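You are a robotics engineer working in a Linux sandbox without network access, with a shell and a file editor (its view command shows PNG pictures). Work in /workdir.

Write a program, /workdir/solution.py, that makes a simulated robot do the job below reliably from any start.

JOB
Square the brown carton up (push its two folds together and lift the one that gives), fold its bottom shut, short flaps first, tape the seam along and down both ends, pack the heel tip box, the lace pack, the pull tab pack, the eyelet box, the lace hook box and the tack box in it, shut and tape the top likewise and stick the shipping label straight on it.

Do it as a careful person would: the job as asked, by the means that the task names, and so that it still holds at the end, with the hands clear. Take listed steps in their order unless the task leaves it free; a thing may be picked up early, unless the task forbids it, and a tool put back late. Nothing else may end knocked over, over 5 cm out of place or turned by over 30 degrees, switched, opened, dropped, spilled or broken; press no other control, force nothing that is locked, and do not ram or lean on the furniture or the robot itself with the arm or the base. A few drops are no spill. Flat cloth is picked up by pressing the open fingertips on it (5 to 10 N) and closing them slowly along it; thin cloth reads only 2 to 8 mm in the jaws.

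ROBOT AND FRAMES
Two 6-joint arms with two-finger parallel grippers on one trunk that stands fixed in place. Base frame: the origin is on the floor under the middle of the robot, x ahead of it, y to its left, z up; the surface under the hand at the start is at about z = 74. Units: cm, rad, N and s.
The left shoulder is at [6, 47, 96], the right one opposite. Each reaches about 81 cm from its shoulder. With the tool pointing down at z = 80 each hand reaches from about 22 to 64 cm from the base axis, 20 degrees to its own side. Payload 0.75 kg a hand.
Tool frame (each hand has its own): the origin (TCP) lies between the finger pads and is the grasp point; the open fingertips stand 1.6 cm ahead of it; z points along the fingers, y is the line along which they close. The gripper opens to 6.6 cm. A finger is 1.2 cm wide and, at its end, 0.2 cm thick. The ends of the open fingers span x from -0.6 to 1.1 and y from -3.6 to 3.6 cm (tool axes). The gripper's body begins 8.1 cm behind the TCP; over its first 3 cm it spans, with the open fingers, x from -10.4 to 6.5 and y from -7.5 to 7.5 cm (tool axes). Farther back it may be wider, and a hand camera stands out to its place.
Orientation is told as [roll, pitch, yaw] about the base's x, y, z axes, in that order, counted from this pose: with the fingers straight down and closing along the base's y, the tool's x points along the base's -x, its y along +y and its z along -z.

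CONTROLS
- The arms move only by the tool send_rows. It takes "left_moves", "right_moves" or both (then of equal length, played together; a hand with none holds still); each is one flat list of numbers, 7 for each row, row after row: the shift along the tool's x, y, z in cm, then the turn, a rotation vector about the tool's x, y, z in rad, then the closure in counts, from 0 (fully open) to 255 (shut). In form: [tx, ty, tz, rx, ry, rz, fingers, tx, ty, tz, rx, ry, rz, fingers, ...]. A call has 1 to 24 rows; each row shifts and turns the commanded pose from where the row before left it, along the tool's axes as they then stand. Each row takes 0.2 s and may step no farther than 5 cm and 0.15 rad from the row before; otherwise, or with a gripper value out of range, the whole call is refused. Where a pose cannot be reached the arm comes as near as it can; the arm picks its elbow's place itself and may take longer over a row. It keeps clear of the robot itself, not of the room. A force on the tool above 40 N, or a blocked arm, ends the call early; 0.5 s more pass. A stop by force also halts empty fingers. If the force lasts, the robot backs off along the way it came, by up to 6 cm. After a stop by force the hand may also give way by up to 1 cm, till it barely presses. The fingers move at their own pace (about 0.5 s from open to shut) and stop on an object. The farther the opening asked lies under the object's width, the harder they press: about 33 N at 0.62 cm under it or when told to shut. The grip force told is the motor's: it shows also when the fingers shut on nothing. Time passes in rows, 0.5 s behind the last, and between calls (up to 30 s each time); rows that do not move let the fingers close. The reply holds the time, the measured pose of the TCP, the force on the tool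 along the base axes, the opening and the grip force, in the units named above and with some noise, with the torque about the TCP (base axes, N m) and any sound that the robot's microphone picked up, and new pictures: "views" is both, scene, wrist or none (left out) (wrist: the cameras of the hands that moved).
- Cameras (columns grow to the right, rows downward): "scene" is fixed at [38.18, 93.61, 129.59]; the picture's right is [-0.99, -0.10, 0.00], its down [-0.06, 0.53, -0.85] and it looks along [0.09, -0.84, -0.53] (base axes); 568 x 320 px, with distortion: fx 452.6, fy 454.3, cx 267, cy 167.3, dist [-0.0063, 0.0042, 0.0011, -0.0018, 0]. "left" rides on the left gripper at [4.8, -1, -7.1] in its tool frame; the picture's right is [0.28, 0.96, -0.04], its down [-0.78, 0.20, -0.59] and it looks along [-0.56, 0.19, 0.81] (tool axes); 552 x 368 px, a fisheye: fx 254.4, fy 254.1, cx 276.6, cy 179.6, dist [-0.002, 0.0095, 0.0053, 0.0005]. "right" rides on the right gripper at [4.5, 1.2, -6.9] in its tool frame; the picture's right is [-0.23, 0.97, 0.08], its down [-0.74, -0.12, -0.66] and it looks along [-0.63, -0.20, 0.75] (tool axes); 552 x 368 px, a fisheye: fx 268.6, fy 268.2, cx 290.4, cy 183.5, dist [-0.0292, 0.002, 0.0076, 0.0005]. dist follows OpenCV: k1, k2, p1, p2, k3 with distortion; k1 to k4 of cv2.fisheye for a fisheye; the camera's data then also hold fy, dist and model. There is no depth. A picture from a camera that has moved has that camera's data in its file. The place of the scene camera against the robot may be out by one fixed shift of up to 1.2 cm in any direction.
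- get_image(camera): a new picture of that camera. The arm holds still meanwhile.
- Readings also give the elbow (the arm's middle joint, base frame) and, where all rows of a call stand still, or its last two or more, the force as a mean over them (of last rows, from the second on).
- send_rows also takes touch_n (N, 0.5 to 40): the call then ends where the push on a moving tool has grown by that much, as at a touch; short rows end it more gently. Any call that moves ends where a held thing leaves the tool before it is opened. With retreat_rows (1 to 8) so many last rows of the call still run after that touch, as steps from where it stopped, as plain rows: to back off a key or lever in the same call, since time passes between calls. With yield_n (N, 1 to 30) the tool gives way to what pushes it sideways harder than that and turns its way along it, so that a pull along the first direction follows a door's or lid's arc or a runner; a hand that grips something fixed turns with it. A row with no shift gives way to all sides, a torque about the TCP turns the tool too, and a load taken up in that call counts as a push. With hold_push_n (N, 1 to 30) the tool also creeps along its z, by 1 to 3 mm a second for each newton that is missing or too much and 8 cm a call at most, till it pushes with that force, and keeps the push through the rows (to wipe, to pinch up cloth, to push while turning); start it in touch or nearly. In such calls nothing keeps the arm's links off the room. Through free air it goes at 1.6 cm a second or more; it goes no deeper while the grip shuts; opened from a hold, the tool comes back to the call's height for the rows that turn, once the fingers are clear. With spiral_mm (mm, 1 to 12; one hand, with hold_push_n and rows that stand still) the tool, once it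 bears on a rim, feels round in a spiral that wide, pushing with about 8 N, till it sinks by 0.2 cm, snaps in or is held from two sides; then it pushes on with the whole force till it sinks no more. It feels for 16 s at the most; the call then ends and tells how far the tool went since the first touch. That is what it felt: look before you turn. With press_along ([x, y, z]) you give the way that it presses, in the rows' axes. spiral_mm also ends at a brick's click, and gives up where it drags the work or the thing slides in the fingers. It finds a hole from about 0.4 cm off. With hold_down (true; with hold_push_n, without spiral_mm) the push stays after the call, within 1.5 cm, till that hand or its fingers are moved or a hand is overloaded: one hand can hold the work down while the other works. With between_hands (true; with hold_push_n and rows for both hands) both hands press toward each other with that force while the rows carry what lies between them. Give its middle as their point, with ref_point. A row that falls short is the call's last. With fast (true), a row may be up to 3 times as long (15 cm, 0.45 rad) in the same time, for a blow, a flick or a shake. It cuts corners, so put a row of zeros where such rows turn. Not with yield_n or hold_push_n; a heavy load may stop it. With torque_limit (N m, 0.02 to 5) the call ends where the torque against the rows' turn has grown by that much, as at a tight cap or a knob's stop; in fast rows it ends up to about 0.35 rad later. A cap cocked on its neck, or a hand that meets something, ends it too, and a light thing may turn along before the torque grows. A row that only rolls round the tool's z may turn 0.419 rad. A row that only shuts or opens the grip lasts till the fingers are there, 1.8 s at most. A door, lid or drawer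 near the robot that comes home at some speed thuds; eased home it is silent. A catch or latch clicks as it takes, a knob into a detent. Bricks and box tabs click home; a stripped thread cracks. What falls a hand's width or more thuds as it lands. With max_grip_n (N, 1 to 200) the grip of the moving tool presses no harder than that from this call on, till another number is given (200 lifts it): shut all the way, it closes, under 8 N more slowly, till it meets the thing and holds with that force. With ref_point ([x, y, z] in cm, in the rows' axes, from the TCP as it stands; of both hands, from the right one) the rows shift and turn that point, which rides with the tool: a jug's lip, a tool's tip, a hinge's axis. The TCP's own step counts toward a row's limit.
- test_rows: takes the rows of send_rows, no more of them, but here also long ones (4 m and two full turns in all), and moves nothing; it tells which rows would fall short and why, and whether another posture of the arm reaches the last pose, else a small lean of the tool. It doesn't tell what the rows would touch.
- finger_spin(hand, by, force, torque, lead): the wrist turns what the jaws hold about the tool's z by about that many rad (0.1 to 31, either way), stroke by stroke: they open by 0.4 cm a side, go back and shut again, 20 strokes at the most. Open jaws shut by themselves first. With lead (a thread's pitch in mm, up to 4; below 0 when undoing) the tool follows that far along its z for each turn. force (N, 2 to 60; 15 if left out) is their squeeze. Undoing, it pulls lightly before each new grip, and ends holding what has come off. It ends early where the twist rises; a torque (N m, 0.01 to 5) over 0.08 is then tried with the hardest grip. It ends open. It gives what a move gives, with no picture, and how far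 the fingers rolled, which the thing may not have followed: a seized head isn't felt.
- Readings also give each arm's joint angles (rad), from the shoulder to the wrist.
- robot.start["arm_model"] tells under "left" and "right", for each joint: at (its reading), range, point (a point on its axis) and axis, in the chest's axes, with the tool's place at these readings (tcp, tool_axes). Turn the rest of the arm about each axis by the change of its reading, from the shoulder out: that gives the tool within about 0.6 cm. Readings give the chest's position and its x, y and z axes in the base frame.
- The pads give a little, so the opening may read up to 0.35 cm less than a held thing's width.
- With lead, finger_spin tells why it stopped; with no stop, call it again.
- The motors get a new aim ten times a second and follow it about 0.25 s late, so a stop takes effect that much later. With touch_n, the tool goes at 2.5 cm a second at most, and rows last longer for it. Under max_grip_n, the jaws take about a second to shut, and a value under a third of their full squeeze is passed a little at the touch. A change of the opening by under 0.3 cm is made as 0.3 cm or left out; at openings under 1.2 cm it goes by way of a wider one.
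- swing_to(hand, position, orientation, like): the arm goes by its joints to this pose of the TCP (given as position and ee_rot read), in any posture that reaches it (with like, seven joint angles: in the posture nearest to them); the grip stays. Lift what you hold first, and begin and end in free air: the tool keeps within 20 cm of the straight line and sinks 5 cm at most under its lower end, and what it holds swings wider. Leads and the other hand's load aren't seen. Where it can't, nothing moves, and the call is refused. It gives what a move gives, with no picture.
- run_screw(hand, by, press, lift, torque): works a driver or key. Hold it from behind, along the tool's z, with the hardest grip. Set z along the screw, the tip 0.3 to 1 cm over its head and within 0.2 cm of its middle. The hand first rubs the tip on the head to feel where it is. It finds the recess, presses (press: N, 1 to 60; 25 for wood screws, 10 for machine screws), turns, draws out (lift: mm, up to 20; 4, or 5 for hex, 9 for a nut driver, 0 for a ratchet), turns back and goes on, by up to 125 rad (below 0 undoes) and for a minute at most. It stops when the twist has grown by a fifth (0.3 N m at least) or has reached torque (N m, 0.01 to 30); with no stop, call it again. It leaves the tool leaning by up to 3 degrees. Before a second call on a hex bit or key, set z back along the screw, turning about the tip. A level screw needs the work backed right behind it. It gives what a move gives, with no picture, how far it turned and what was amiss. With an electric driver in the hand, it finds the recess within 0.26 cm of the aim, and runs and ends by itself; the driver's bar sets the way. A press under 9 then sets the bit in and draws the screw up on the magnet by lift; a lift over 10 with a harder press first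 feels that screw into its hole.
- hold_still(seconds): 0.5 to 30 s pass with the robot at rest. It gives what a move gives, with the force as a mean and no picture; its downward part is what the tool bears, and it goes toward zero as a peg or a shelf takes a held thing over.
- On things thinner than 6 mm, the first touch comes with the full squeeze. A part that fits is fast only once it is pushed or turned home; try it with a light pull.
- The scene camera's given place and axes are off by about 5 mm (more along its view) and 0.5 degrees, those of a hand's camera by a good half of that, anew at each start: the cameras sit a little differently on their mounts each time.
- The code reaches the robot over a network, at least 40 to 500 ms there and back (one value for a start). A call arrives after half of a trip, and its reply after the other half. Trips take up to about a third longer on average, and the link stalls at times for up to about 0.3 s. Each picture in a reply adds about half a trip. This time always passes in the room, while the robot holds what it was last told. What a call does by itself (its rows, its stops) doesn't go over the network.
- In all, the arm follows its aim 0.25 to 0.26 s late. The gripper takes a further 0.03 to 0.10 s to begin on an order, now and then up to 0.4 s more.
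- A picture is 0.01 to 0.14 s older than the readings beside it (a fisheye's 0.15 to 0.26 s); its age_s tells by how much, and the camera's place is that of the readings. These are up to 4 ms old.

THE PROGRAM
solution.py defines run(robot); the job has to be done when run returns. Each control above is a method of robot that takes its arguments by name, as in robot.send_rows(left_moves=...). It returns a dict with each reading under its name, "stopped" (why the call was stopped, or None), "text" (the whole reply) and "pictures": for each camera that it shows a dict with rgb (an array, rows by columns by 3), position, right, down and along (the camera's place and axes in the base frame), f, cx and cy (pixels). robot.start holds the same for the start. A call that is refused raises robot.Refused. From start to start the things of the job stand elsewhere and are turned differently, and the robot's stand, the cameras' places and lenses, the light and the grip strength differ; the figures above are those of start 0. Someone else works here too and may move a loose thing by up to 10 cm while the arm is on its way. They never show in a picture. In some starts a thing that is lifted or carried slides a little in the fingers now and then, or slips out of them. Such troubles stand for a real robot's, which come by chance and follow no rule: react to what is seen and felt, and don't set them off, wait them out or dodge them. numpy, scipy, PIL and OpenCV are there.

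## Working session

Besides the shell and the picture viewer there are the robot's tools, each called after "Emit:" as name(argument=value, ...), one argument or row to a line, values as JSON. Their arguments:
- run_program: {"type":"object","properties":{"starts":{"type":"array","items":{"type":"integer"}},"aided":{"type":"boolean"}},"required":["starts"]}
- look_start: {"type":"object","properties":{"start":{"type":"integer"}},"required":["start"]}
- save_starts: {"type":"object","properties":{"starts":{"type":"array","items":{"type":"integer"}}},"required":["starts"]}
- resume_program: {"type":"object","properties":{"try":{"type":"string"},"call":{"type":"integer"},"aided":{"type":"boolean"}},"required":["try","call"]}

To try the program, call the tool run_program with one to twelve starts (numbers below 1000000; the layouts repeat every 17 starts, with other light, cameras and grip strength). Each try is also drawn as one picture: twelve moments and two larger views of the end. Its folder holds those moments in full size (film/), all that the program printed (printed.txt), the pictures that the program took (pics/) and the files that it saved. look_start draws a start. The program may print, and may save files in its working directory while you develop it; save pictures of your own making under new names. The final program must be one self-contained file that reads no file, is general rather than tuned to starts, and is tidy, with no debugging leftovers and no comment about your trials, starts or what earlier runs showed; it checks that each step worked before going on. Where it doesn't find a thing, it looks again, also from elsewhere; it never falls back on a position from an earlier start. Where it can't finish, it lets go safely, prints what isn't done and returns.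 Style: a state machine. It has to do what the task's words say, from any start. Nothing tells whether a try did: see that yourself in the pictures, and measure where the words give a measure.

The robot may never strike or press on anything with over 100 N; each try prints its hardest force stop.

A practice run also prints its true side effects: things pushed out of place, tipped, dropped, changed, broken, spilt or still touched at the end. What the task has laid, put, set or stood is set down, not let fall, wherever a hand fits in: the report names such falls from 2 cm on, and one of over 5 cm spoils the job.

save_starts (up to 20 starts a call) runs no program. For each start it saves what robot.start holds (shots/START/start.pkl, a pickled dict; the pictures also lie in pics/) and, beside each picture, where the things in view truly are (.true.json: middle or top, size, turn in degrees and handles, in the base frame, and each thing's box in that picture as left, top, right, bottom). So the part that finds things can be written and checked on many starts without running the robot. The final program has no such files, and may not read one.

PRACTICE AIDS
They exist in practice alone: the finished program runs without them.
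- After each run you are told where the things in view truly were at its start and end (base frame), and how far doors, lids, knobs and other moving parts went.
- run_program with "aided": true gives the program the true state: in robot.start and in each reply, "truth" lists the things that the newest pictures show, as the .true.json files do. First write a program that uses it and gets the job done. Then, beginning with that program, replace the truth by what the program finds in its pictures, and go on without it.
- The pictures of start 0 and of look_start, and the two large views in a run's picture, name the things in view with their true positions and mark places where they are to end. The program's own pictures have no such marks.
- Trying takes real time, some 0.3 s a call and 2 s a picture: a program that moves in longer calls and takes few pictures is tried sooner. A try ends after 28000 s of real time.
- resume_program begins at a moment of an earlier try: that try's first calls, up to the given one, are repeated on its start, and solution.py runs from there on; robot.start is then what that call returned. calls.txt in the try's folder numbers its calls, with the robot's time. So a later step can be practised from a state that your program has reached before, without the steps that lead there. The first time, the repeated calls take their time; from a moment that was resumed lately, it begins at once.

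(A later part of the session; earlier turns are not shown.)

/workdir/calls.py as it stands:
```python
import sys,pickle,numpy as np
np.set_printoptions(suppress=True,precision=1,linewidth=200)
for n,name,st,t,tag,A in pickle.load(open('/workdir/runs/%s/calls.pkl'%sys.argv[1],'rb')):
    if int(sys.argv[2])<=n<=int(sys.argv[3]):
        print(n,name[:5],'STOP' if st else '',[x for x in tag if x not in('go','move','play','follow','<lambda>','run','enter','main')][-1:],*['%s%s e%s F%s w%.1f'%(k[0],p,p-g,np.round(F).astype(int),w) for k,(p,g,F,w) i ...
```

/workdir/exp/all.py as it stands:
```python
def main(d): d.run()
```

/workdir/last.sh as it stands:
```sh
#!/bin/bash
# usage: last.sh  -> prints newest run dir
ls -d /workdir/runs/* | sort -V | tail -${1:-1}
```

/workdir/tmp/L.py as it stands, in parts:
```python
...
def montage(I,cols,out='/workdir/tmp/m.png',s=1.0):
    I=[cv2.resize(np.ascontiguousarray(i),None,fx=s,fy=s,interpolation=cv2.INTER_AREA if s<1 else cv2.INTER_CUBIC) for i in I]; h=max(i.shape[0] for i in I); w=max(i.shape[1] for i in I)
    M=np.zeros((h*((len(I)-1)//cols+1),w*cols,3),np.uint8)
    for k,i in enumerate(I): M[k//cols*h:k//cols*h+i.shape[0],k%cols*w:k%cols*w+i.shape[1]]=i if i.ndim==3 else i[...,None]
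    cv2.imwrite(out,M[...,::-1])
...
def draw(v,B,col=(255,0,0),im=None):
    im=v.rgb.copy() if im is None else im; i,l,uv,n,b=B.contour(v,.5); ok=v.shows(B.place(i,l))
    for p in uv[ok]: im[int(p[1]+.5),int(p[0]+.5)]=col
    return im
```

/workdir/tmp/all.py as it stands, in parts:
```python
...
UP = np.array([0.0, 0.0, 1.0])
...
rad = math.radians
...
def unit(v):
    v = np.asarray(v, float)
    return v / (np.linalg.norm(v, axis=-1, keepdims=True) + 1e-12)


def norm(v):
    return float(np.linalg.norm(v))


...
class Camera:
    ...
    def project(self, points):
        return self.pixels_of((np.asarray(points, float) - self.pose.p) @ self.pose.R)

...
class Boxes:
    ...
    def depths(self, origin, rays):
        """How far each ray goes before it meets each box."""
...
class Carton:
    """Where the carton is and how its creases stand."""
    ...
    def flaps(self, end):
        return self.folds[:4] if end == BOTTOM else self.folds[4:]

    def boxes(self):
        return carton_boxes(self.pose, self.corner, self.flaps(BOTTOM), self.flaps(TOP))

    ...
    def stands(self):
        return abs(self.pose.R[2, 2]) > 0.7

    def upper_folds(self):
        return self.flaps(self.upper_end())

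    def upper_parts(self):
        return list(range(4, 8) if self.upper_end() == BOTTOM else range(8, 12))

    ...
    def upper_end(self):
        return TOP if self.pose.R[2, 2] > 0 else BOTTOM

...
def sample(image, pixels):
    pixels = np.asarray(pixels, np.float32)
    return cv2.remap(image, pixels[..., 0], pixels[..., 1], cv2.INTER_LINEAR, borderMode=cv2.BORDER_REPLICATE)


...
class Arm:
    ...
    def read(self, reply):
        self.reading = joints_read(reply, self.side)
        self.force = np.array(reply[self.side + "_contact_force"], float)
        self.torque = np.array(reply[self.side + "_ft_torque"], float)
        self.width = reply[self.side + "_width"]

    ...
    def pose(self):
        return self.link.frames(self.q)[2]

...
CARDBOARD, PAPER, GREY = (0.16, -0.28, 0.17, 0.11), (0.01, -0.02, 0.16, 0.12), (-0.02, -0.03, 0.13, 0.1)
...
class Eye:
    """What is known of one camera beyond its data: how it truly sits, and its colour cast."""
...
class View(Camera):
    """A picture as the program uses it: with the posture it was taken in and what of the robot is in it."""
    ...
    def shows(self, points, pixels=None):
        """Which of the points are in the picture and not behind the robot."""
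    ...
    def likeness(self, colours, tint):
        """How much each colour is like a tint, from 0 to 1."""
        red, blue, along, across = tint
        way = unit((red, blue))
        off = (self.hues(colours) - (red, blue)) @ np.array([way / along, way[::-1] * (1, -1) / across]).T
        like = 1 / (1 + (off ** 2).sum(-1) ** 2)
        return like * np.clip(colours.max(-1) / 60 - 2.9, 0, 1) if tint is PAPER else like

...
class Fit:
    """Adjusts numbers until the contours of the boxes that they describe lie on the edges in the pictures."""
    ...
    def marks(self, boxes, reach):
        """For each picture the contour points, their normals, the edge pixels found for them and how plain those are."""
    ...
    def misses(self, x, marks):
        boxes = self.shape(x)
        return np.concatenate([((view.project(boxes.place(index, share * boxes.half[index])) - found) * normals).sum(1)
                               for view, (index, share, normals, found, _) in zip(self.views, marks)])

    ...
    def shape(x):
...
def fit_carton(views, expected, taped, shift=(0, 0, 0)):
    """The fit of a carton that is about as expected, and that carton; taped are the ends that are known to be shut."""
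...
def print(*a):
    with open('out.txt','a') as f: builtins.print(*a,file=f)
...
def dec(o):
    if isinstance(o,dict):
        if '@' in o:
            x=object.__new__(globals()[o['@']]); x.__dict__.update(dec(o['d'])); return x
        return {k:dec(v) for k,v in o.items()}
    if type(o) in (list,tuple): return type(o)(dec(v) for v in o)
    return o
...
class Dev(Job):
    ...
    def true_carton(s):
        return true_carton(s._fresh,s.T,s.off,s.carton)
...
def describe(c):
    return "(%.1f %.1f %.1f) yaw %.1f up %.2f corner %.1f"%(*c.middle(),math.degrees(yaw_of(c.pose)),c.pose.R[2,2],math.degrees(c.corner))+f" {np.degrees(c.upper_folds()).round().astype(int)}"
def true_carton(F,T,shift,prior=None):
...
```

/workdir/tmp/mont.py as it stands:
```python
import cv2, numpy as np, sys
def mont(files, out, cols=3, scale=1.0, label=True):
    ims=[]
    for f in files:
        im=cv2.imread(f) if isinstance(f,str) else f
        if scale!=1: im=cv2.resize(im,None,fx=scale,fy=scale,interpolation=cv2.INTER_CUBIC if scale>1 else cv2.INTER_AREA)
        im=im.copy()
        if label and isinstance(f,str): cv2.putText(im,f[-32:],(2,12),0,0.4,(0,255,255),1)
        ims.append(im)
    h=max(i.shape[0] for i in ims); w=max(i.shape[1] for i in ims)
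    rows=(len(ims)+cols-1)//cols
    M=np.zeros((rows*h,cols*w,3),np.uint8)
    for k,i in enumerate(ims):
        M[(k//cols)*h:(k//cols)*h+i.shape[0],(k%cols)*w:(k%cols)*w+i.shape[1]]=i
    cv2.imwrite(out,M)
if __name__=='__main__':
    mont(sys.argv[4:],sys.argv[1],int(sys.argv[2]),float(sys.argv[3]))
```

Emit:
run_program(
  starts=[0,2,4],
  aided=true,
)

```text
start 0: the program ran to its end; ended at 284 s after 228 calls; force stops 0; side effects: the hand isn't clear of order carton; picture: runs/076_start0/film.png
truly, at the start (base frame, cm): brown carton middle [41.6, 9.6, 74.2], turned -88.0 degrees; heel tip box middle [66.9, 41.7, 76.5], turned 143.0 degrees; brown carton inside top [37.1, 9.5, 82.9], turned -88.0 degrees; lace pack middle [59.4, 33.4, 75.9], turned 64.0 degrees; pull tab pack middle [72.6, 34.2, 75.8], turned 44.0 degrees; eyelet box middle [52.0, 36.4, 76.2], turned 74.0 degrees; lace hook box middle [63.9, 26.4, 76.2], turned 145.0 degrees; tack box middle [59.4, 44.3, 76.1], turned 78.0 degrees; shipping label middle [62.0, -42.8, 81.6], turned -89.0 degrees; brown carton back bottom flap middle [32.7, -7.7, 75.2], turned to 0.0 degrees (shut 90.0, open 0.0); brown carton front bottom flap middle [32.2, 9.3, 74.2], turned to 0.0 degrees (shut 90.0, open 0.0); brown carton left bottom flap middle [32.5, 12.8, 74.9], turned to 0.0 degrees (shut 90.0, open 0.0); brown carton back wall middle [42.1, -7.4, 75.2], turned to 178.0 degrees (shut 90.0, open 0.0); brown carton left wall middle [41.5, 13.1, 74.9], turned to 2.0 degrees (shut 90.0, open 0.0); brown carton back top flap middle [51.5, -7.1, 75.2], turned to 0.0 degrees (shut 90.0, open 0.0); brown carton front top flap middle [51.0, 9.9, 74.2], turned to 0.0 degrees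 (shut 90.0, open 0.0)
truly, at the end (base frame, cm): brown carton middle [40.5, 13.2, 74.2], turned -81.0 degrees; heel tip box middle [66.9, 41.7, 76.5], turned 143.0 degrees; brown carton inside top [36.1, 12.5, 82.9], turned -81.0 degrees; lace pack middle [59.4, 33.4, 75.9], turned 64.0 degrees; pull tab pack middle [72.6, 34.2, 75.8], turned 44.0 degrees; eyelet box middle [52.0, 36.4, 76.2], turned 74.0 degrees; lace hook box middle [63.9, 26.4, 76.2], turned 145.0 degrees; tack box middle [59.4, 44.3, 76.1], turned 78.0 degrees; shipping label middle [62.0, -42.8, 81.6], turned -89.0 degrees; brown carton left wall middle [40.0, 16.7, 74.9], turned to 2.0 degrees (shut 90.0, open 0.0); brown carton back wall middle [43.0, -3.6, 75.2], turned to 178.0 degrees (shut 90.0, open 0.0); brown carton right bottom flap middle [34.6, -8.4, 74.5], turned to -0.1 degrees (shut 90.0, open 0.0); brown carton left bottom flap middle [31.1, 15.3, 74.9], turned to 0.3 degrees (shut 90.0, open 0.0); brown carton left top flap middle [48.8, 18.0, 74.9], turned to 0.3 degrees (shut 90.0, open 0.0); brown carton back top flap middle [52.3, -2.2, 75.2], turned to 0.4 degrees (shut 90.0, open 0.0); brown carton back bottom flap middle [33.7, -5.0, 75.2], turned to 0.4 degrees (shut 90.0, open 0.0)
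truly, parts that move: brown carton back bottom flap turns from 90 (shut) to 0 (open) degrees: 0 at the start, 0 to 0.4 on the way, 0.4 at the end; brown carton front bottom flap turns from 90 (shut) to 0 (open) degrees: 0 at the start, 0 to 0.2 on the way, 0 at the end; brown carton left bottom flap turns from 90 (shut) to 0 (open) degrees: 0 at the start, 0 to 0.3 on the way, 0.3 at the end; brown carton back wall turns from 90 (shut) to 0 (open) degrees: 178 at the start, 170.7 to 178 on the way, 178 at the end; brown carton left wall turns from 90 (shut) to 0 (open) degrees: 2 at the start, 2 to 9.3 on the way, 2 at the end; brown carton back top flap turns from 90 (shut) to 0 (open) degrees: 0 at the start, 0 to 0.4 on the way, 0.4 at the end; brown carton front top flap turns from 90 (shut) to 0 (open) degrees: 0 at the start, 0 to 0.2 on the way, 0 at the end; brown carton left top flap turns from 90 (shut) to 0 (open) degrees: 0 at the start, 0 to 0.3 on the way, 0.3 at the end

start 2: the program ran to its end; ended at 409 s after 240 calls; force stops 0; side effects: the hand isn't clear of order tacks; picture: runs/076_start2/film.png
truly, at the start (base frame, cm): brown carton middle [41.2, 12.5, 74.2], turned -68.0 degrees; heel tip box middle [36.2, 32.2, 76.4], turned -55.0 degrees; brown carton inside top [37.1, 10.8, 82.9], turned -68.0 degrees; lace pack middle [32.8, 41.7, 75.8], turned -18.0 degrees; pull tab pack middle [27.6, 29.2, 75.7], turned 12.0 degrees; eyelet box middle [26.4, 37.2, 76.1], turned 135.0 degrees; lace hook box middle [42.3, 42.5, 76.1], turned 169.0 degrees; tack box middle [44.7, 34.8, 76.0], turned 39.0 degrees; shipping label middle [71.9, -32.7, 81.6], turned -95.0 degrees; brown carton front bottom flap middle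 [32.5, 9.0, 74.2], turned to 0.0 degrees (shut 90.0, open 0.0); brown carton left bottom flap middle [31.5, 12.4, 74.9], turned to 0.0 degrees (shut 90.0, open 0.0); brown carton back bottom flap middle [38.9, -6.8, 75.2], turned to 0.0 degrees (shut 90.0, open 0.0); brown carton left wall middle [39.9, 15.7, 74.9], turned to 2.0 degrees (shut 90.0, open 0.0); brown carton right bottom flap middle [40.6, -9.9, 74.5], turned to -0.0 degrees (shut 90.0, open 0.0); brown carton back wall middle [47.6, -3.2, 75.2], turned to 178.0 degrees (shut 90.0, open 0.0); brown carton right wall middle [48.9, -6.5, 74.5], turned to 2.0 degrees (shut 90.0, open 0.0)
truly, at the end (base frame, cm): brown carton middle [46.8, 14.9, 74.2], turned -93.0 degrees; heel tip box middle [35.9, 33.7, 76.4], turned -58.0 degrees; brown carton inside top [42.4, 15.1, 82.9], turned -93.0 degrees; lace pack middle [33.0, 43.3, 75.8], turned -21.0 degrees; pull tab pack middle [27.2, 31.0, 75.7], turned 9.0 degrees; eyelet box middle [26.4, 39.1, 76.1], turned 133.0 degrees; lace hook box middle [42.5, 43.7, 76.1], turned 167.0 degrees; tack box middle [44.5, 36.0, 76.0], turned 37.0 degrees; shipping label middle [71.9, -32.7, 81.6], turned -95.0 degrees; brown carton right wall middle [45.7, -5.6, 74.5], turned to 2.0 degrees (shut 90.0, open 0.0); brown carton left wall middle [47.0, 18.4, 74.9], turned to 2.0 degrees (shut 90.0, open 0.0); brown carton back wall middle [45.9, -2.1, 75.2], turned to 178.0 degrees (shut 90.0, open 0.0); brown carton right top flap middle [54.7, -6.1, 74.5], turned to -0.0 degrees (shut 90.0, open 0.0); brown carton left top flap middle [56.0, 17.9, 74.9], turned to 0.2 degrees (shut 90.0, open 0.0); brown carton left bottom flap middle [38.0, 18.9, 74.9], turned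 to 0.2 degrees (shut 90.0, open 0.0); brown carton right bottom flap middle [36.8, -5.1, 74.5], turned to -0.1 degrees (shut 90.0, open 0.0)
truly, parts that move: brown carton front bottom flap turns from 90 (shut) to 0 (open) degrees: 0 at the start, 0 to 0.1 on the way, 0.1 at the end; brown carton left bottom flap turns from 90 (shut) to 0 (open) degrees: 0 at the start, 0 to 0.2 on the way, 0.2 at the end; brown carton back bottom flap turns from 90 (shut) to 0 (open) degrees: 0 at the start, 0 to 0.4 on the way, 0.2 at the end; brown carton left wall turns from 90 (shut) to 0 (open) degrees: 2 at the start, 2 to 8.1 on the way, 2 at the end; brown carton right bottom flap turns from 90 (shut) to 0 (open) degrees: -0 at the start, -0.1 to 0.1 on the way, -0.1 at the end; brown carton back wall turns from 90 (shut) to 0 (open) degrees: 178 at the start, 171.9 to 178 on the way, 178 at the end; brown carton right wall turns from 90 (shut) to 0 (open) degrees: 2 at the start, 2 to 8.1 on the way, 2 at the end; brown carton left top flap turns from 90 (shut) to 0 (open) degrees: 0 at the start, 0 to 0.2 on the way, 0.2 at the end

start 4: the program ran to its end; ended at 366 s after 238 calls; force stops 0; side effects: the hand isn't clear of order carton; picture: runs/076_start4/film.png
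truly, at the start (base frame, cm): brown carton middle [50.0, 11.5, 74.9], turned -107.0 degrees; heel tip box middle [66.9, 30.1, 77.1], turned 53.0 degrees; brown carton inside top [45.7, 12.8, 83.6], turned -107.0 degrees; lace pack middle [65.6, 40.6, 76.6], turned -86.0 degrees; pull tab pack middle [58.7, 31.2, 76.4], turned 83.0 degrees; eyelet box middle [57.4, 41.4, 76.9], turned -148.0 degrees; lace hook box middle [72.4, 41.0, 76.9], turned 9.0 degrees; tack box middle [75.5, 29.6, 76.8], turned 78.0 degrees; shipping label middle [66.8, -41.2, 82.2], turned -96.0 degrees; brown carton back bottom flap middle [36.0, -1.9, 75.9], turned to 0.0 degrees (shut 90.0, open 0.0); brown carton right bottom flap middle [35.3, -5.4, 75.2], turned to -0.0 degrees (shut 90.0, open 0.0); brown carton back wall middle [44.9, -4.7, 75.9], turned to 178.0 degrees (shut 90.0, open 0.0); brown carton back top flap middle [53.9, -7.5, 75.9], turned to 0.0 degrees (shut 90.0, open 0.0); brown carton front bottom flap middle [41.0, 14.3, 74.9], turned to 0.0 degrees (shut 90.0, open 0.0); brown carton left bottom flap middle [42.5, 17.5, 75.6], turned to 0.0 degrees (shut 90.0, open 0.0); brown carton left wall middle [51.1, 14.8, 75.6], turned to 2.0 degrees (shut 90.0, open 0.0)
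truly, at the end (base frame, cm): brown carton middle [42.4, 13.7, 74.9], turned -85.0 degrees; heel tip box middle [66.9, 30.1, 77.1], turned 53.0 degrees; brown carton inside top [37.9, 13.3, 83.6], turned -85.0 degrees; lace pack middle [65.6, 40.6, 76.6], turned -86.0 degrees; pull tab pack middle [58.7, 31.2, 76.4], turned 83.0 degrees; eyelet box middle [57.4, 41.4, 76.9], turned -148.0 degrees; lace hook box middle [72.4, 41.0, 76.9], turned 9.0 degrees; tack box middle [75.5, 29.6, 76.8], turned 78.0 degrees; shipping label middle [66.8, -41.2, 82.2], turned -96.0 degrees; brown carton right wall middle [44.3, -6.7, 75.2], turned to 2.0 degrees (shut 90.0, open 0.0); brown carton left wall middle [42.1, 17.2, 75.6], turned to 2.0 degrees (shut 90.0, open 0.0); brown carton back wall middle [43.9, -3.2, 75.9], turned to 178.0 degrees (shut 90.0, open 0.0); brown carton left top flap middle [51.0, 18.1, 75.6], turned to 0.3 degrees (shut 90.0, open 0.0); brown carton left bottom flap middle [33.1, 16.4, 75.6], turned to 0.2 degrees (shut 90.0, open 0.0); brown carton right bottom flap middle [35.3, -7.5, 75.2], turned to -0.1 degrees (shut 90.0, open 0.0); brown carton back top flap middle [53.3, -2.3, 75.8], turned to 0.4 degrees (shut 90.0, open 0.0)
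truly, parts that move: brown carton back bottom flap turns from 90 (shut) to 0 (open) degrees: 0 at the start, 0 to 0.5 on the way, 0.4 at the end; brown carton right bottom flap turns from 90 (shut) to 0 (open) degrees: -0 at the start, -0.1 to -0 on the way, -0.1 at the end; brown carton back wall turns from 90 (shut) to 0 (open) degrees: 178 at the start, 171.3 to 178 on the way, 178 at the end; brown carton back top flap turns from 90 (shut) to 0 (open) degrees: 0 at the start, 0 to 0.5 on the way, 0.4 at the end; brown carton front bottom flap turns from 90 (shut) to 0 (open) degrees: 0 at the start, 0 to 0.2 on the way, 0 at the end; brown carton left bottom flap turns from 90 (shut) to 0 (open) degrees: 0 at the start, 0 to 0.3 on the way, 0.2 at the end; brown carton left wall turns from 90 (shut) to 0 (open) degrees: 2 at the start, 2 to 8.6 on the way, 2 at the end; brown carton right top flap turns from 90 (shut) to 0 (open) degrees: -0 at the start, -0 to -0 on the way, -0 at the end
```

```bash
cd /workdir && for k in 0 2 4; do grep "^dip\|high\|FAIL" runs/076_start$k/out.txt | sed 's/ zs-*0\.0[0-9]//g; s/| rest 2.0//'; done
```

```text
dip 67 floors 0.30 0.07 [-5.  4.  5.] [-5. -5. 11.]
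  high 0.50 | c2.0 sq1.8 F11 z0.53 | c2.0 sq2.8 F21 z0.58 | c7.7 sq2.7 F13 z2.18 
  high 0.70 | c2.0 sq1.8 F13 z0.64 | c2.0 sq2.7 F19 z0.57 | c8.2 sq2.6 F11 z2.41 
  high 0.85 | c2.0 sq1.8 F13 z0.64 | c2.0 sq2.8 F20 z0.58 | c7.5 sq2.7 F15 z2.21 
  high 1.00 | c2.0 sq1.8 F14 z0.90 | c2.0 sq2.8 F20 z0.77 | c8.2 sq2.6 F14 z2.62 
  high 1.15 | c2.0 sq1.9 F11 z0.99 | c2.0 sq2.8 F21 z0.99 | c7.7 sq2.6 F14 z2.64 
dip 76 floors 0.14 0.06 [-3.  4.  8.] [-7. -6. 10.]
  high 0.50 | c2.0 sq1.9 F12 z0.13 | c2.0 sq2.8 F19 z-0.01 | c2.0 sq2.8 F16 z1.87 
  high 0.70 | c2.0 sq1.8 F11 z0.47 | c2.0 sq2.8 F17 z0.38 | c2.0 sq2.9 F14 z2.09 
  high 0.85 | c2.0 sq1.8 F12 z1.11 | c2.0 sq2.8 F19 z1.10 | c8.0 sq2.6 F14 z2.87 
  high 1.00 | c2.0 sq1.8 F10 z0.79 | c2.0 sq2.9 F18 z0.75 | c8.8 sq2.7 F11 z2.65 
  high 1.15 | c2.0 sq1.8 F11 z1.02 | c2.0 sq2.8 F18 z0.95 | c7.7 sq2.6 F13 z2.61 
dip 58 floors 0.48 0.13 [ 5. -0.  2.] [-1. -2. 12.]
  high 0.50 | c2.0 sq1.8 F10 z0.46 | c2.0 sq2.8 F17 z0.36 | c7.7 sq2.6 F12 z2.11 
  high 0.70 | c2.0 sq1.9 F10 z0.56 | c2.0 sq2.8 F15 z0.60 | c2.0 sq2.8 F11 z2.38 
  high 0.85 | c2.0 sq1.8 F11 z0.63 | c2.0 sq2.8 F17 z0.69 | c2.0 sq2.7 F13 z2.39 
  high 1.00 | c2.0 sq1.8 F11 z0.82 | c2.0 sq2.8 F18 z0.82 | c9.3 sq2.6 F6 z2.90 
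  high 1.15 | c2.0 sq0.2 F0 z1.28 
dip 67 floors 0.46 0.13 [-5.  5.  8.] [-1. -2.  8.]
  high 0.50 | c2.0 sq1.7 F15 z0.62 | c2.0 sq2.6 F21 z0.56 | c7.6 sq2.5 F14 z2.21 
  high 0.70 | c2.0 sq1.7 F13 z0.58 | c2.0 sq2.7 F20 z0.54 | c7.3 sq2.5 F15 z2.08 
  high 0.85 | c2.0 sq1.6 F14 z0.88 | c2.0 sq2.6 F20 z0.80 | c7.2 sq2.5 F15 z2.36 
  high 1.00 | c2.0 sq1.7 F13 z0.93 | c2.0 sq2.6 F18 z0.97 | c7.7 sq2.5 F12 z2.61 
  high 1.15 | c2.0 sq1.7 F12 z0.90 | c2.0 sq2.6 F19 z0.91 | c7.5 sq2.5 F11 z2.56 
dip 76 floors 0.31 0.08 [-2.  3.  7.] [-2. -4.  7.]
  high 0.50 | c2.0 sq1.7 F11 z0.35 | c2.0 sq2.7 F16 z0.36 | c2.0 sq2.6 F11 z1.88 
  high 0.70 | c2.0 sq1.7 F11 z0.45 | c2.0 sq2.7 F18 z0.42 | c2.0 sq2.6 F11 z2.19 
  high 0.85 | c2.0 sq1.7 F11 z0.43 | c2.0 sq2.7 F18 z0.39 | c2.0 sq2.6 F14 z1.91 
  high 1.00 | c2.0 sq1.7 F10 z0.57 | c2.0 sq2.8 F15 z0.39 | c2.0 sq2.7 F12 z2.10 
  high 1.15 | c2.0 sq1.8 F10 z0.77 | c2.0 sq2.7 F16 z0.81 | c8.1 sq2.5 F8 z2.54 
dip 58 floors 0.65 0.09 [ 5. -0.  3.] [-12.  -9.   8.]
  high 0.50 | c2.0 sq1.7 F12 z0.63 | c2.0 sq2.6 F19 z0.73 | c2.0 sq2.5 F10 z2.23 
  high 0.70 | c2.0 sq1.6 F12 z0.61 | c2.0 sq2.5 F18 z0.50 zs0.12 | c2.0 sq2.5 F5 z2.07 zs0.11 
  high 0.85 | c2.0 sq1.8 F12 z0.70 | c2.0 sq2.7 F18 z0.63 | c7.7 sq2.5 F11 z2.23 
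  high 1.00 | c2.0 sq1.6 F12 z0.99 | c2.0 sq2.6 F17 z1.07 | c2.0 sq2.5 F10 z2.53 
  high 1.15 | c2.0 sq1.7 F12 z1.04 | c2.0 sq2.7 F17 z1.08 | c2.0 sq2.7 F12 z2.48 
dip 67 floors 0.45 0.09 [-7.  5.  7.] [-4. -4. 11.]
  high 0.50 | c2.0 sq1.6 F12 z0.16 | c2.0 sq2.5 F18 z0.07 | c2.0 sq2.5 F16 z1.84 
  high 0.70 | c2.0 sq1.7 F14 z0.65 | c2.0 sq2.6 F21 z0.59 | c7.2 sq2.5 F16 z2.23 
  high 0.85 | c2.0 sq1.7 F13 z0.67 | c2.0 sq2.7 F20 z0.63 | c7.4 sq2.6 F15 z2.28 
  high 1.00 | c2.0 sq1.7 F11 z0.96 | c2.0 sq2.7 F19 z0.95 | c7.9 sq2.5 F16 z2.66 
  high 1.15 | c2.0 sq1.7 F14 z1.02 | c2.0 sq2.7 F20 z0.96 | c7.9 sq2.5 F13 z2.72 
dip 76 floors 0.26 0.14 [3. 1. 8.] [5. 2. 5.]
  high 0.50 | c2.0 sq1.7 F11 z0.31 | c2.0 sq2.8 F18 z0.34 | c2.0 sq2.7 F14 z2.10 
  high 0.70 | c2.0 sq1.7 F10 z0.35 | c2.0 sq2.7 F18 z0.38 | c2.0 sq2.7 F14 z2.05 
  high 0.85 | c2.0 sq1.7 F11 z0.40 | c2.0 sq2.7 F17 z0.41 | c2.0 sq2.7 F13 z2.10 
  high 1.00 | c2.0 sq1.8 F10 z0.67 | c2.0 sq2.7 F17 z0.69 | c8.0 sq2.6 F14 z2.34 
  high 1.15 | c2.0 sq1.8 F10 z0.78 | c2.0 sq2.7 F15 z0.79 | c7.5 sq2.6 F12 z2.64 
dip 58 floors 0.59 0.15 [-2.  3.  7.] [-2. -2.  6.]
  high 0.50 | c2.0 sq1.7 F10 z0.41 | c2.0 sq2.6 F16 z0.43 | c8.6 sq2.5 F9 z2.27 
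  high 0.70 | c2.0 sq1.8 F9 z0.55 | c2.0 sq2.6 F14 z0.48 | c2.0 sq2.6 F12 z2.33 
  high 0.85 | c2.0 sq1.7 F10 z0.79 | c2.0 sq2.6 F16 z0.79 | c8.3 sq2.5 F12 z2.68 
  high 1.00 | c2.0 sq1.8 F11 z0.88 | c2.0 sq2.7 F14 z0.75 | c8.6 sq2.5 F11 z2.68 
  high 1.15 | c2.0 sq1.9 F11 z0.89 | c2.0 sq2.7 F15 z0.72 | c8.6 sq2.5 F8 z2.73 
```

```bash
cd /workdir && cat tmp/L.py; cat v.sh; ls tmp/*.py | tr '\n' ' '
```

```text
import sys,glob,os,pickle
_src=''.join(open(f).read() for f in sorted(glob.glob('/workdir/src/[a-h]_*.py'))+['/workdir/exp/dev.py'])
open('/workdir/tmp/all.py','w').write(_src)
exec(compile(_src,'/workdir/tmp/all.py','exec'))
del print
def survey_dir(k): return '/workdir/runs/07%d_start%d'%(k>11,k)
def load_pics(d):
    P=pickle.load(open(d+'/pics.pkl','rb')); T={}
    for p in P:
        for t in p['truth'] or (): T.setdefault(t['name'],t)
    return P,T
def montage(I,cols,out='/workdir/tmp/m.png',s=1.0):
    I=[cv2.resize(np.ascontiguousarray(i),None,fx=s,fy=s,interpolation=cv2.INTER_AREA if s<1 else cv2.INTER_CUBIC) for i in I]; h=max(i.shape[0] for i in I); w=max(i.shape[1] for i in I)
    M=np.zeros((h*((len(I)-1)//cols+1),w*cols,3),np.uint8)
    for k,i in enumerate(I): M[k//cols*h:k//cols*h+i.shape[0],k%cols*w:k%cols*w+i.shape[1]]=i if i.ndim==3 else i[...,None]
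    cv2.imwrite(out,M[...,::-1])
def load_views(d):
    P,T=load_pics(d); arms={k:a for k,a in dec(P[0]['arms']).items()}
    for a in arms.values(): a.offsets=np.zeros(6)
    eyes={k:Eye(arms.get(k)) for k in ('left','right','scene')}; V=[]
    for p in P:
        A=dec(p['arms'])
        for k,a in arms.items(): a.reading,a.width,a.load=A[k].reading,A[k].width,A[k].load
        v=View(p['data'],eyes[p['cam']],arms.values()); v.name=p['cam']; v.A=A.get(p['cam']); v.P=p; V.append(v)
    return V,T,eyes,arms
def calibrated(k):
    V,T,eyes,arms=load_views(survey_dir(k)); x,cast=pickle.load(open('/workdir/tmp/cal.pkl','rb'))[k]
    for i,n in enumerate(('left','right','scene')): eyes[n].mount=x[4+6*i:10+6*i]; eyes[n].cast=cast[n]
    for i,n in enumerate(SIDES): arms[n].offsets=x[22+6*i:28+6*i]
    for v in V:
        v.place(); A=dec(v.P['arms'])
        for n,a in arms.items(): a.reading,a.width=A[n].reading,A[n].width
        v.cover=v.robot_depth(arms.values())
    return V,T,eyes,arms,x
def draw(v,B,col=(255,0,0),im=None):
    im=v.rgb.copy() if im is None else im; i,l,uv,n,b=B.contour(v,.5); ok=v.shows(B.place(i,l))
    for p in uv[ok]: im[int(p[1]+.5),int(p[0]+.5)]=col
    return im
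#!/bin/bash
# v.sh [pattern] [n] [cols] [scale]: log + montage of the last n pictures of the newest run
cd /workdir; R=$(./last.sh); cut -c1-260 $R/out.txt | sed 's/array//g; s/np.float64//g'; echo $R
python3 tmp/mont.py tmp/m.png ${3:-3} ${4:-0.8} $(ls $R/pics/*${1}.png | tail -${2:-6})
tmp/L.py tmp/all.py tmp/c4.py tmp/cal.py tmp/cal2.py tmp/cal3.py tmp/dims.py tmp/fitload.py tmp/lay.py tmp/lib.py tmp/mont.py tmp/o1.py tmp/o2.py tmp/o3.py tmp/ortho.py tmp/p1.py tmp/p2.py tmp/p3.py tmp/plot.py tmp/q.py tmp/servo.py tmp/servo2.py tmp/t1.py tmp/t2.py tmp/t3.py tmp/t4.py tmp/t5.py tmp/t6.py tmp/t7.py tmp/t8.py tmp/tipshape.py tmp/tt.py 
```

```bash
cd /workdir && python3 calls.py 075_start0 293 307 r | cut -c1-170; python3 calls.py 075_start0 593 610 r | cut -c1-170; ls runs/075_start0/pics | tail -22 | tr '\n' ' '
```

```text
293 send_  ['run_tape'] r[ 56.  -15.5 105.3] e[ 0.1 -0.3 -0.4] F[-18  -8 -10] w2.2
294 send_  ['run_tape'] r[ 52.8 -13.8 105.7] e[ 0.7 -1.   0.1] F[23  8  1] w2.2
295 send_  ['run_tape'] r[ 49.6 -11.4 111.6] e[ 0.  -0.2  0.1] F[18 12  6] w2.2
296 send_  ['run_tape'] r[ 42.1  -7.  111.6] e[ 0.  -0.4  1.3] F[12 11  6] w2.2
297 send_  ['run_tape'] r[ 42.   -6.9 111.7] e[-0.1 -0.4  1.4] F[12 11  6] w2.2
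298 send_  ['arrives'] r[ 42.   -6.9 111.7] e[-0.1 -0.4  1.4] F[12  9  6] w2.2
299 send_  ['run_tape'] r[ 42.   -6.9 111.6] e[-0.1 -0.4  1.4] F[11 10  5] w2.2
300 send_  ['run_tape'] r[ 33.9  -2.  111.7] e[ 0.1 -0.6  1.4] F[ -5 -13  -6] w2.2
301 send_  ['run_tape'] r[ 26.8   3.1 111. ] e[ 0.1  0.1 -0. ] F[ -2 -17 -13] w2.2
302 send_  ['run_tape'] r[ 20.4   7.1 106.9] e[0.2 0.1 0. ] F[  2 -18  -8] w2.2
303 send_  ['run_tape'] r[ 20.5   6.8 100.9] e[-0.7  0.3 -0.1] F[-5  4  1] w2.2
304 send_  ['run_tape'] r[ 25.1   4.  105.1] e[-0.6  0.4  0.8] F[-2 20  2] w2.2
305 send_  ['run_tape'] r[ 15.8  10.  103.7] e[ 0.3  0.  -0.1] F[  4 -23 -10] w2.2
306 send_  ['run_tape'] r[ 15.8  10.1 103.8] e[ 0.3  0.1 -0.1] F[  3 -23 -10] w2.2
307 send_  ['arrives'] r[ 36.  -15.9 111.5] e[ 0.2 -0.3  0.1] F[ 7 16  1] w2.2
593 send_  ['run_tape'] r[ 57.6 -16.8  97.1] e[ 0.3 -0.4 -0.2] F[-17  -6  -5] w2.2
594 send_  ['run_tape'] r[ 54.5 -14.6  97.5] e[ 0.8 -0.9  0.1] F[21  6 -5] w2.2
595 send_  ['run_tape'] r[ 51.7 -12.1 103.3] e[ 0.4 -0.3  0.1] F[14 11  2] w2.2
596 send_  ['run_tape'] r[ 44.9  -6.8 103.4] e[ 0.5 -0.4  1.5] F[12 11  4] w2.2
597 send_  ['run_tape'] r[ 44.9  -6.8 103.4] e[ 0.5 -0.4  1.5] F[12 10  4] w2.2
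598 send_  ['arrives'] r[ 44.9  -6.8 103.4] e[ 0.5 -0.4  1.5] F[11 10  3] w2.2
599 send_  ['run_tape'] r[ 44.9  -6.8 103.3] e[ 0.5 -0.4  1.4] F[11 10  3] w2.2
600 send_  ['run_tape'] r[ 37.5  -0.3 103.4] e[0.8 0.1 1.4] F[ -5 -12   0] w2.2
601 send_  ['run_tape'] r[ 30.7   4.8 102.8] e[ 0.5 -0.   0.1] F[ -4 -18  -8] w2.2
602 send_  ['run_tape'] r[24.6  9.7 98.8] e[0.5 0.1 0.3] F[  0 -22  -5] w2.2
603 send_  ['run_tape'] r[24.3  9.6 93. ] e[-0.6  0.7  0.4] F[-4  6  1] w2.3
604 send_  ['run_tape'] r[28.7  6.2 96.9] e[-0.5  0.7  0.9] F[-2 23 -6] w2.3
605 send_  ['run_tape'] r[20.4 13.  95.6] e[ 0.7 -0.   0.1] F[  1 -25  -6] w2.2
606 send_  ['run_tape'] r[20.4 13.1 95.7] e[0.7 0.1 0.1] F[  2 -25  -6] w2.2
607 send_ STOP ['arrives'] r[21.8 12.4 95. ] e[-15.   20.1 -22.6] F[ -1 -21  -5] w2.2
608 swing  ['arrives'] r[21.8 12.4 95.3] e[0.  0.  0.3] F[  0 -15  -8] w2.2
609 send_  ['arrives'] r[ 37.2  -8.  117.2] e[ 0.4 -0.2 -0.4] F[-1  1  1] w2.2
610 send_  ['arrives'] r[ 37.4 -35.8  88.8] e[ 0.  -0.3 -0.3] F[0 1 1] w2.2
630_scene.json 630_scene.png 654_left.json 654_left.png 655_right.json 655_right.png 656_scene.json 656_scene.png 658_scene.json 658_scene.png 665_left.json 665_left.png 666_right.json 666_right.png 667_scene.json 667_scene.png 670_right.json 670_right.png 673_right.json 673_right.png 688_scene.json 688_scene.png 
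```

```bash
cd /workdir && python3 tmp/mont.py tmp/m.png 2 1.1 runs/075_start0/pics/{654_left,655_right,665_left,666_right}.png
```

```text
(no output)
```

View /workdir/tmp/m.png

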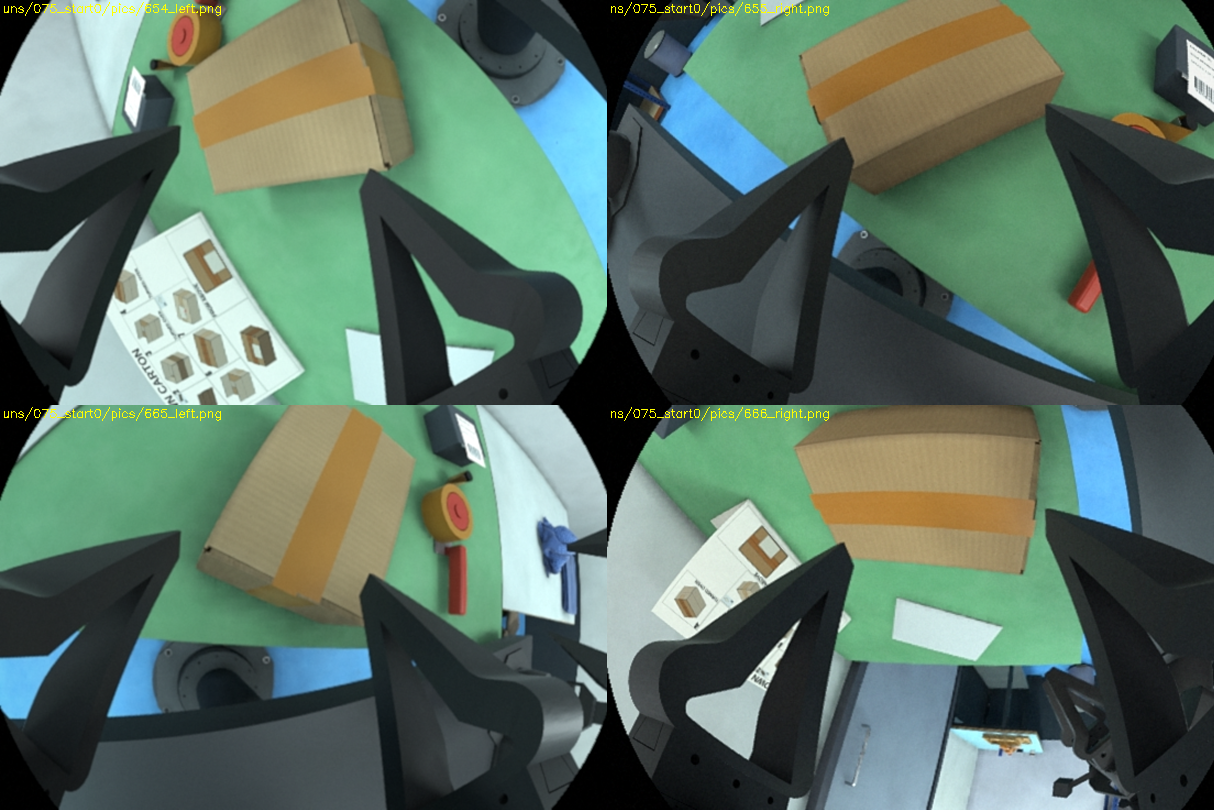

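```bash
cd /workdir && cat >> tmp/L.py <<'EOF'
def view_of(p):
    A=dec(p['arms']); e=Eye(A.get(p['cam'])); e.mount,e.cast=p['eye']; d=dict(p['data'])
    if isinstance(d['rgb'],bytes): d['rgb']=cv2.imdecode(np.frombuffer(d['rgb'],np.uint8),-1)
    v=View(d,e,A.values()); v.P=p; v.A=A; return v
def groups(run,*tags):
    P=pickle.load(open('/workdir/runs/%s/pics.pkl'%run,'rb')); T={}; G=[]; last=-9
    for p in P:
        for t in p['truth'] or (): T[t['name']]=t
        if any(t in p['tag'] for t in tags):
            if p['n']!=last+1: G.append([])
            last=p['n']; p['T']=dict(T); G[-1].append(p)
    return G
def truth_of(g):
    return true_carton({t['name']:t for p in g for t in p['truth'] or ()},g[-1]['T'],g[-1]['off'],dec(g[-1]['carton']))
EOF
cat > tmp/f1.py <<'EOF'
exec(open('/workdir/tmp/L.py').read())
for run,n,k in (('075_start2',268,1),('075_start0',432,2)):
    g=[g for g in groups(run,'see_carton','see_inside') if abs(g[-1]['n']-n)<3][0]
    V=[view_of(p) for p in g]; t=truth_of(g); fit,c=fit_carton(V,dec(g[0]['carton']),g[0]['taped']); print(describe(c),describe(t))
    for a in (-4,0,4,20,40,52):
        fit.x[4+k]=rad(a); M=list(fit.marks(fit.shape(fit.x),3)); ms=fit.misses(fit.x,M); i=0; o=[]
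        for m in M:
            s=(np.minimum(m[4]/.32,1)/(1+(ms[i:i+len(m[4])]/2)**4)-.45); i+=len(m[4]); o.append('%.0f/%d own %.0f/%d'%(s.sum(),len(s),s[m[0]==8+k].sum(),(m[0]==8+k).sum()))
        print(a,o)
    globals().setdefault('I',[]).extend(draw(v,c.boxes()) for v in V)
montage(I,3,s=.8)
EOF
python3 tmp/f1.py
```

```text
(35.3 2.5 79.5) yaw -85.8 up 1.00 corner 88.3 [ 1 51 -1  0] (35.2 2.5 79.6) yaw -86.2 up 1.00 corner 88.0 [-1  0  1  0]
-4 ['67/166 own -0/13', '25/126 own -12/29', '73/258 own 12/33']
0 ['65/150 own 2/5', '28/111 own -5/22', '66/258 own 6/33']
4 ['65/152 own 2/6', '35/131 own 2/42', '62/257 own 1/33']
20 ['62/155 own -2/8', '28/149 own -5/38', '64/267 own 3/40']
40 ['65/165 own -1/13', '33/138 own -2/24', '66/266 own 2/35']
52 ['73/190 own 5/35', '34/132 own -1/18', '81/266 own 17/34']
(38.1 9.8 79.3) yaw -86.3 up 1.00 corner 89.0 [-1 -2 40 -4] (38.2 9.4 79.4) yaw -86.1 up 1.00 corner 88.3 [-1  0  1  0]
-4 ['3/81 own -11/27', '59/202 own -9/42']
0 ['5/81 own -9/27', '82/198 own 14/39']
4 ['10/75 own -4/21', '70/189 own 5/37']
20 ['12/74 own -3/23', '76/201 own 5/37']
40 ['13/95 own -1/41', '88/220 own 10/39']
52 ['3/121 own -8/44', '85/217 own 7/36']
```

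View /workdir/tmp/m.png

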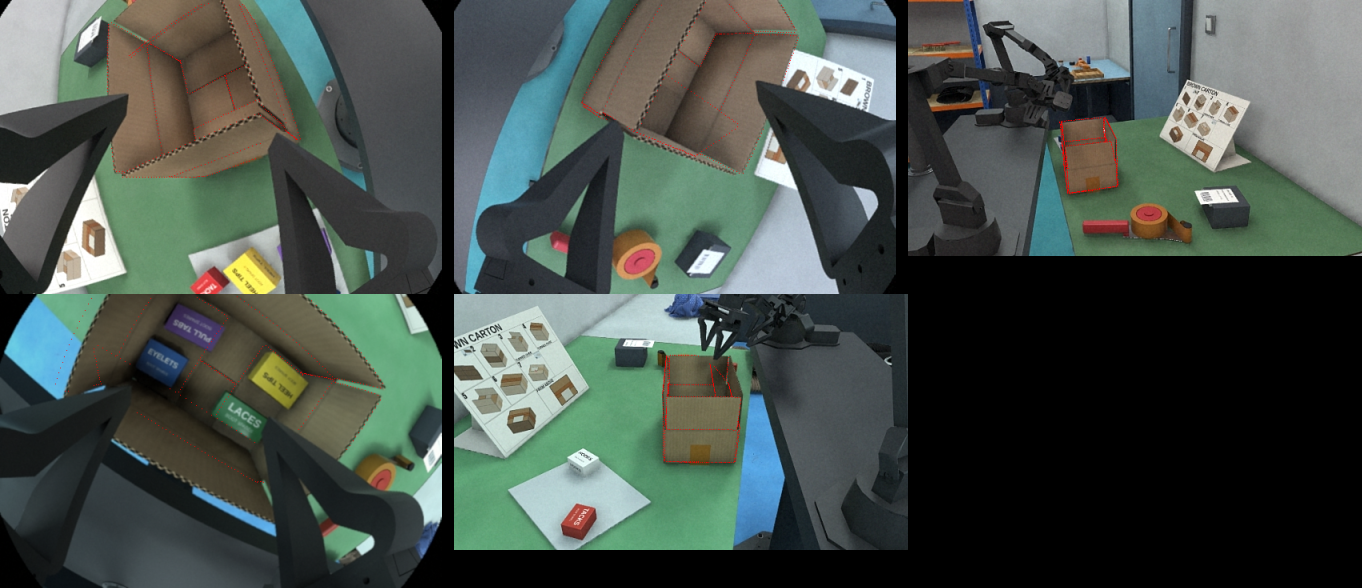

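```bash
cd /workdir && cat > tmp/f2.py <<'EOF'
exec(open('/workdir/tmp/L.py').read())
def rim(views,shifts,boxes,b):
    local=np.linspace(-1,1,18)[1:-1,None]*(boxes.half[b]*(1,0,0))+boxes.half[b]*UP
    pts=boxes.p[b]+local@boxes.R[b].T; out=[]
    for v,sh in zip(views,shifts):
        px=v.project(pts); away=np.linalg.norm(pts-v.pose.p,axis=1)
        seen=v.shows(pts,px)&(boxes.depths(v.pose.p,unit(pts-v.pose.p)).min(0)>away-0.8)
        n=unit(px[-1]-px[0])[::-1]*(1,-1)
        line=sample(v.colour,(px+sh)[:,None]+n*np.arange(-3,3.1)[:,None])
        con=np.linalg.norm(line.max(1)-line.min(1),axis=1)/(np.linalg.norm(line.mean(1),axis=1)+30)
        out.append((con*v.likeness(line,CARDBOARD).max(1))[seen])
    return out
D=[]
for run in sys.argv[1:]:
  for g in groups(run,'see_carton','see_inside'):
    t=truth_of(g); e=dec(g[0]['carton'])
    if not t or not t.stands() or not e.stands() or e.upper_end() in g[0]['taped']: continue
    V=[view_of(p) for p in g]
    e=Carton(e.pose,e.corner,t.folds); sc=Fit.scan; Fit.scan=lambda *a:None
    fit,c=fit_carton(V,e,g[0]['taped']); x0=fit.x.copy()
    for k in range(4):
        F=[]
        for a in np.arange(-36,112,4):
            fit.x=x0.copy(); fit.x[4+k]=rad(a); B=fit.shape(fit.x); M=list(fit.marks(B,3)); ms=fit.misses(fit.x,M); b=c.upper_parts()[k]
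            s=np.minimum(np.concatenate([m[4] for m in M])/.32,1)/(1+(ms/2)**4); own=np.concatenate([m[0] for m in M])==b
            F.append((s,own,rim(V,fit.shifts,B,b)))
        D.append((run,g[0]['n'],k,math.degrees(t.upper_folds()[k]),np.degrees(t.upper_folds()).round(),F))
pickle.dump(D,open('/workdir/tmp/flaps.pkl','wb')); print(len(D))
EOF
time python3 tmp/f2.py 075_start0 075_start2 075_start4
cat > tmp/f3.py <<'EOF'
import pickle,numpy as np
D=pickle.load(open('/workdir/tmp/flaps.pkl','rb')); A=np.arange(-36,112,4)
tc=np.concatenate([np.concatenate(d[5][np.abs(A-d[3]).argmin()][2]) for d in D]); fc=np.concatenate([np.concatenate(f[2]) for d in D for a,f in zip(A,d[5]) if abs(a-d[3])>14])
print(np.percentile(tc,[5,10,25,50,75]).round(2),np.percentile(fc,[25,50,75,90,95]).round(2))
def ev(f,show=False):
    m=[]
    for d in D:
        s=np.array([f(*x) for x in d[5]]); near=np.abs(A-d[3])<7; far=np.abs(A-d[3])>14
        m.append(s[near].max()-s[far].max())
        if show and m[-1]<2: print(d[:3],d[4],A[far][s[far].argmax()],round(m[-1]))
    return np.percentile(m,[0,2,5,10,25,50]).round(1)
R=lambda r,c=.3,b=.5:sum((np.minimum(x/c,1)-b).sum() for x in r)
print('tot',ev(lambda s,o,r:(s-.45).sum()))
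print('tot.7',ev(lambda s,o,r:(s-.7).sum()))
print('tot.85',ev(lambda s,o,r:(s-.85).sum()))
print('own',ev(lambda s,o,r:(s-.45)[o].sum()))
print('rim',ev(lambda s,o,r:R(r)))
for b in (.6,.75,.9):
  for w in (1,2): print('mix',b,w,ev(lambda s,o,r:(s-b).sum()+w*R(r)))
ev(lambda s,o,r:(s-.75).sum()+2*R(r),True)
EOF
python3 tmp/f3.py
```

```text
172
[0.02 0.11 0.28 0.47 0.73] [0.   0.03 0.07 0.24 0.46]
tot [-23.4 -10.6  -2.1   0.1   4.8  13.1]
tot.7 [-9.2 -3.4 -0.6  0.6  6.7 16.7]
tot.85 [-13.8  -5.4  -2.5   0.    5.   16.4]
own [-15.3  -1.2  -0.2   2.1   6.   14.4]
rim [-9.9 -2.4 -0.3  1.4  6.6 13.1]
mix 0.6 1 [-0.6  0.   2.   6.8 15.8 29.9]
mix 0.6 2 [-0.6  0.   2.7  9.7 21.1 43.8]
mix 0.75 1 [-0.5  0.   2.8  7.3 17.5 31.7]
mix 0.75 2 [-0.5  0.   5.7 10.5 22.9 43.1]
mix 0.9 1 [-5.5 -0.1  0.6  5.2 13.  30.5]
mix 0.9 2 [-3.   0.   5.5  9.5 21.6 41.8]
('075_start0', 313, 1) [90. 90. 90. 90.] 108 0
('075_start0', 313, 3) [90. 90. 90. 90.] 108 0
('075_start0', 379, 1) [-1.  0.  1.  0.] -36 2
('075_start0', 615, 1) [90. 90. 90. 90.] 108 0
('075_start0', 615, 3) [90. 90. 90. 90.] 108 0
('075_start2', 243, 1) [90. 90. 90. 90.] 108 2
('075_start2', 243, 3) [90. 90. 90. 90.] 108 -1
real	1m24.891s
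user	1m30.797s
sys	0m0.645s
```

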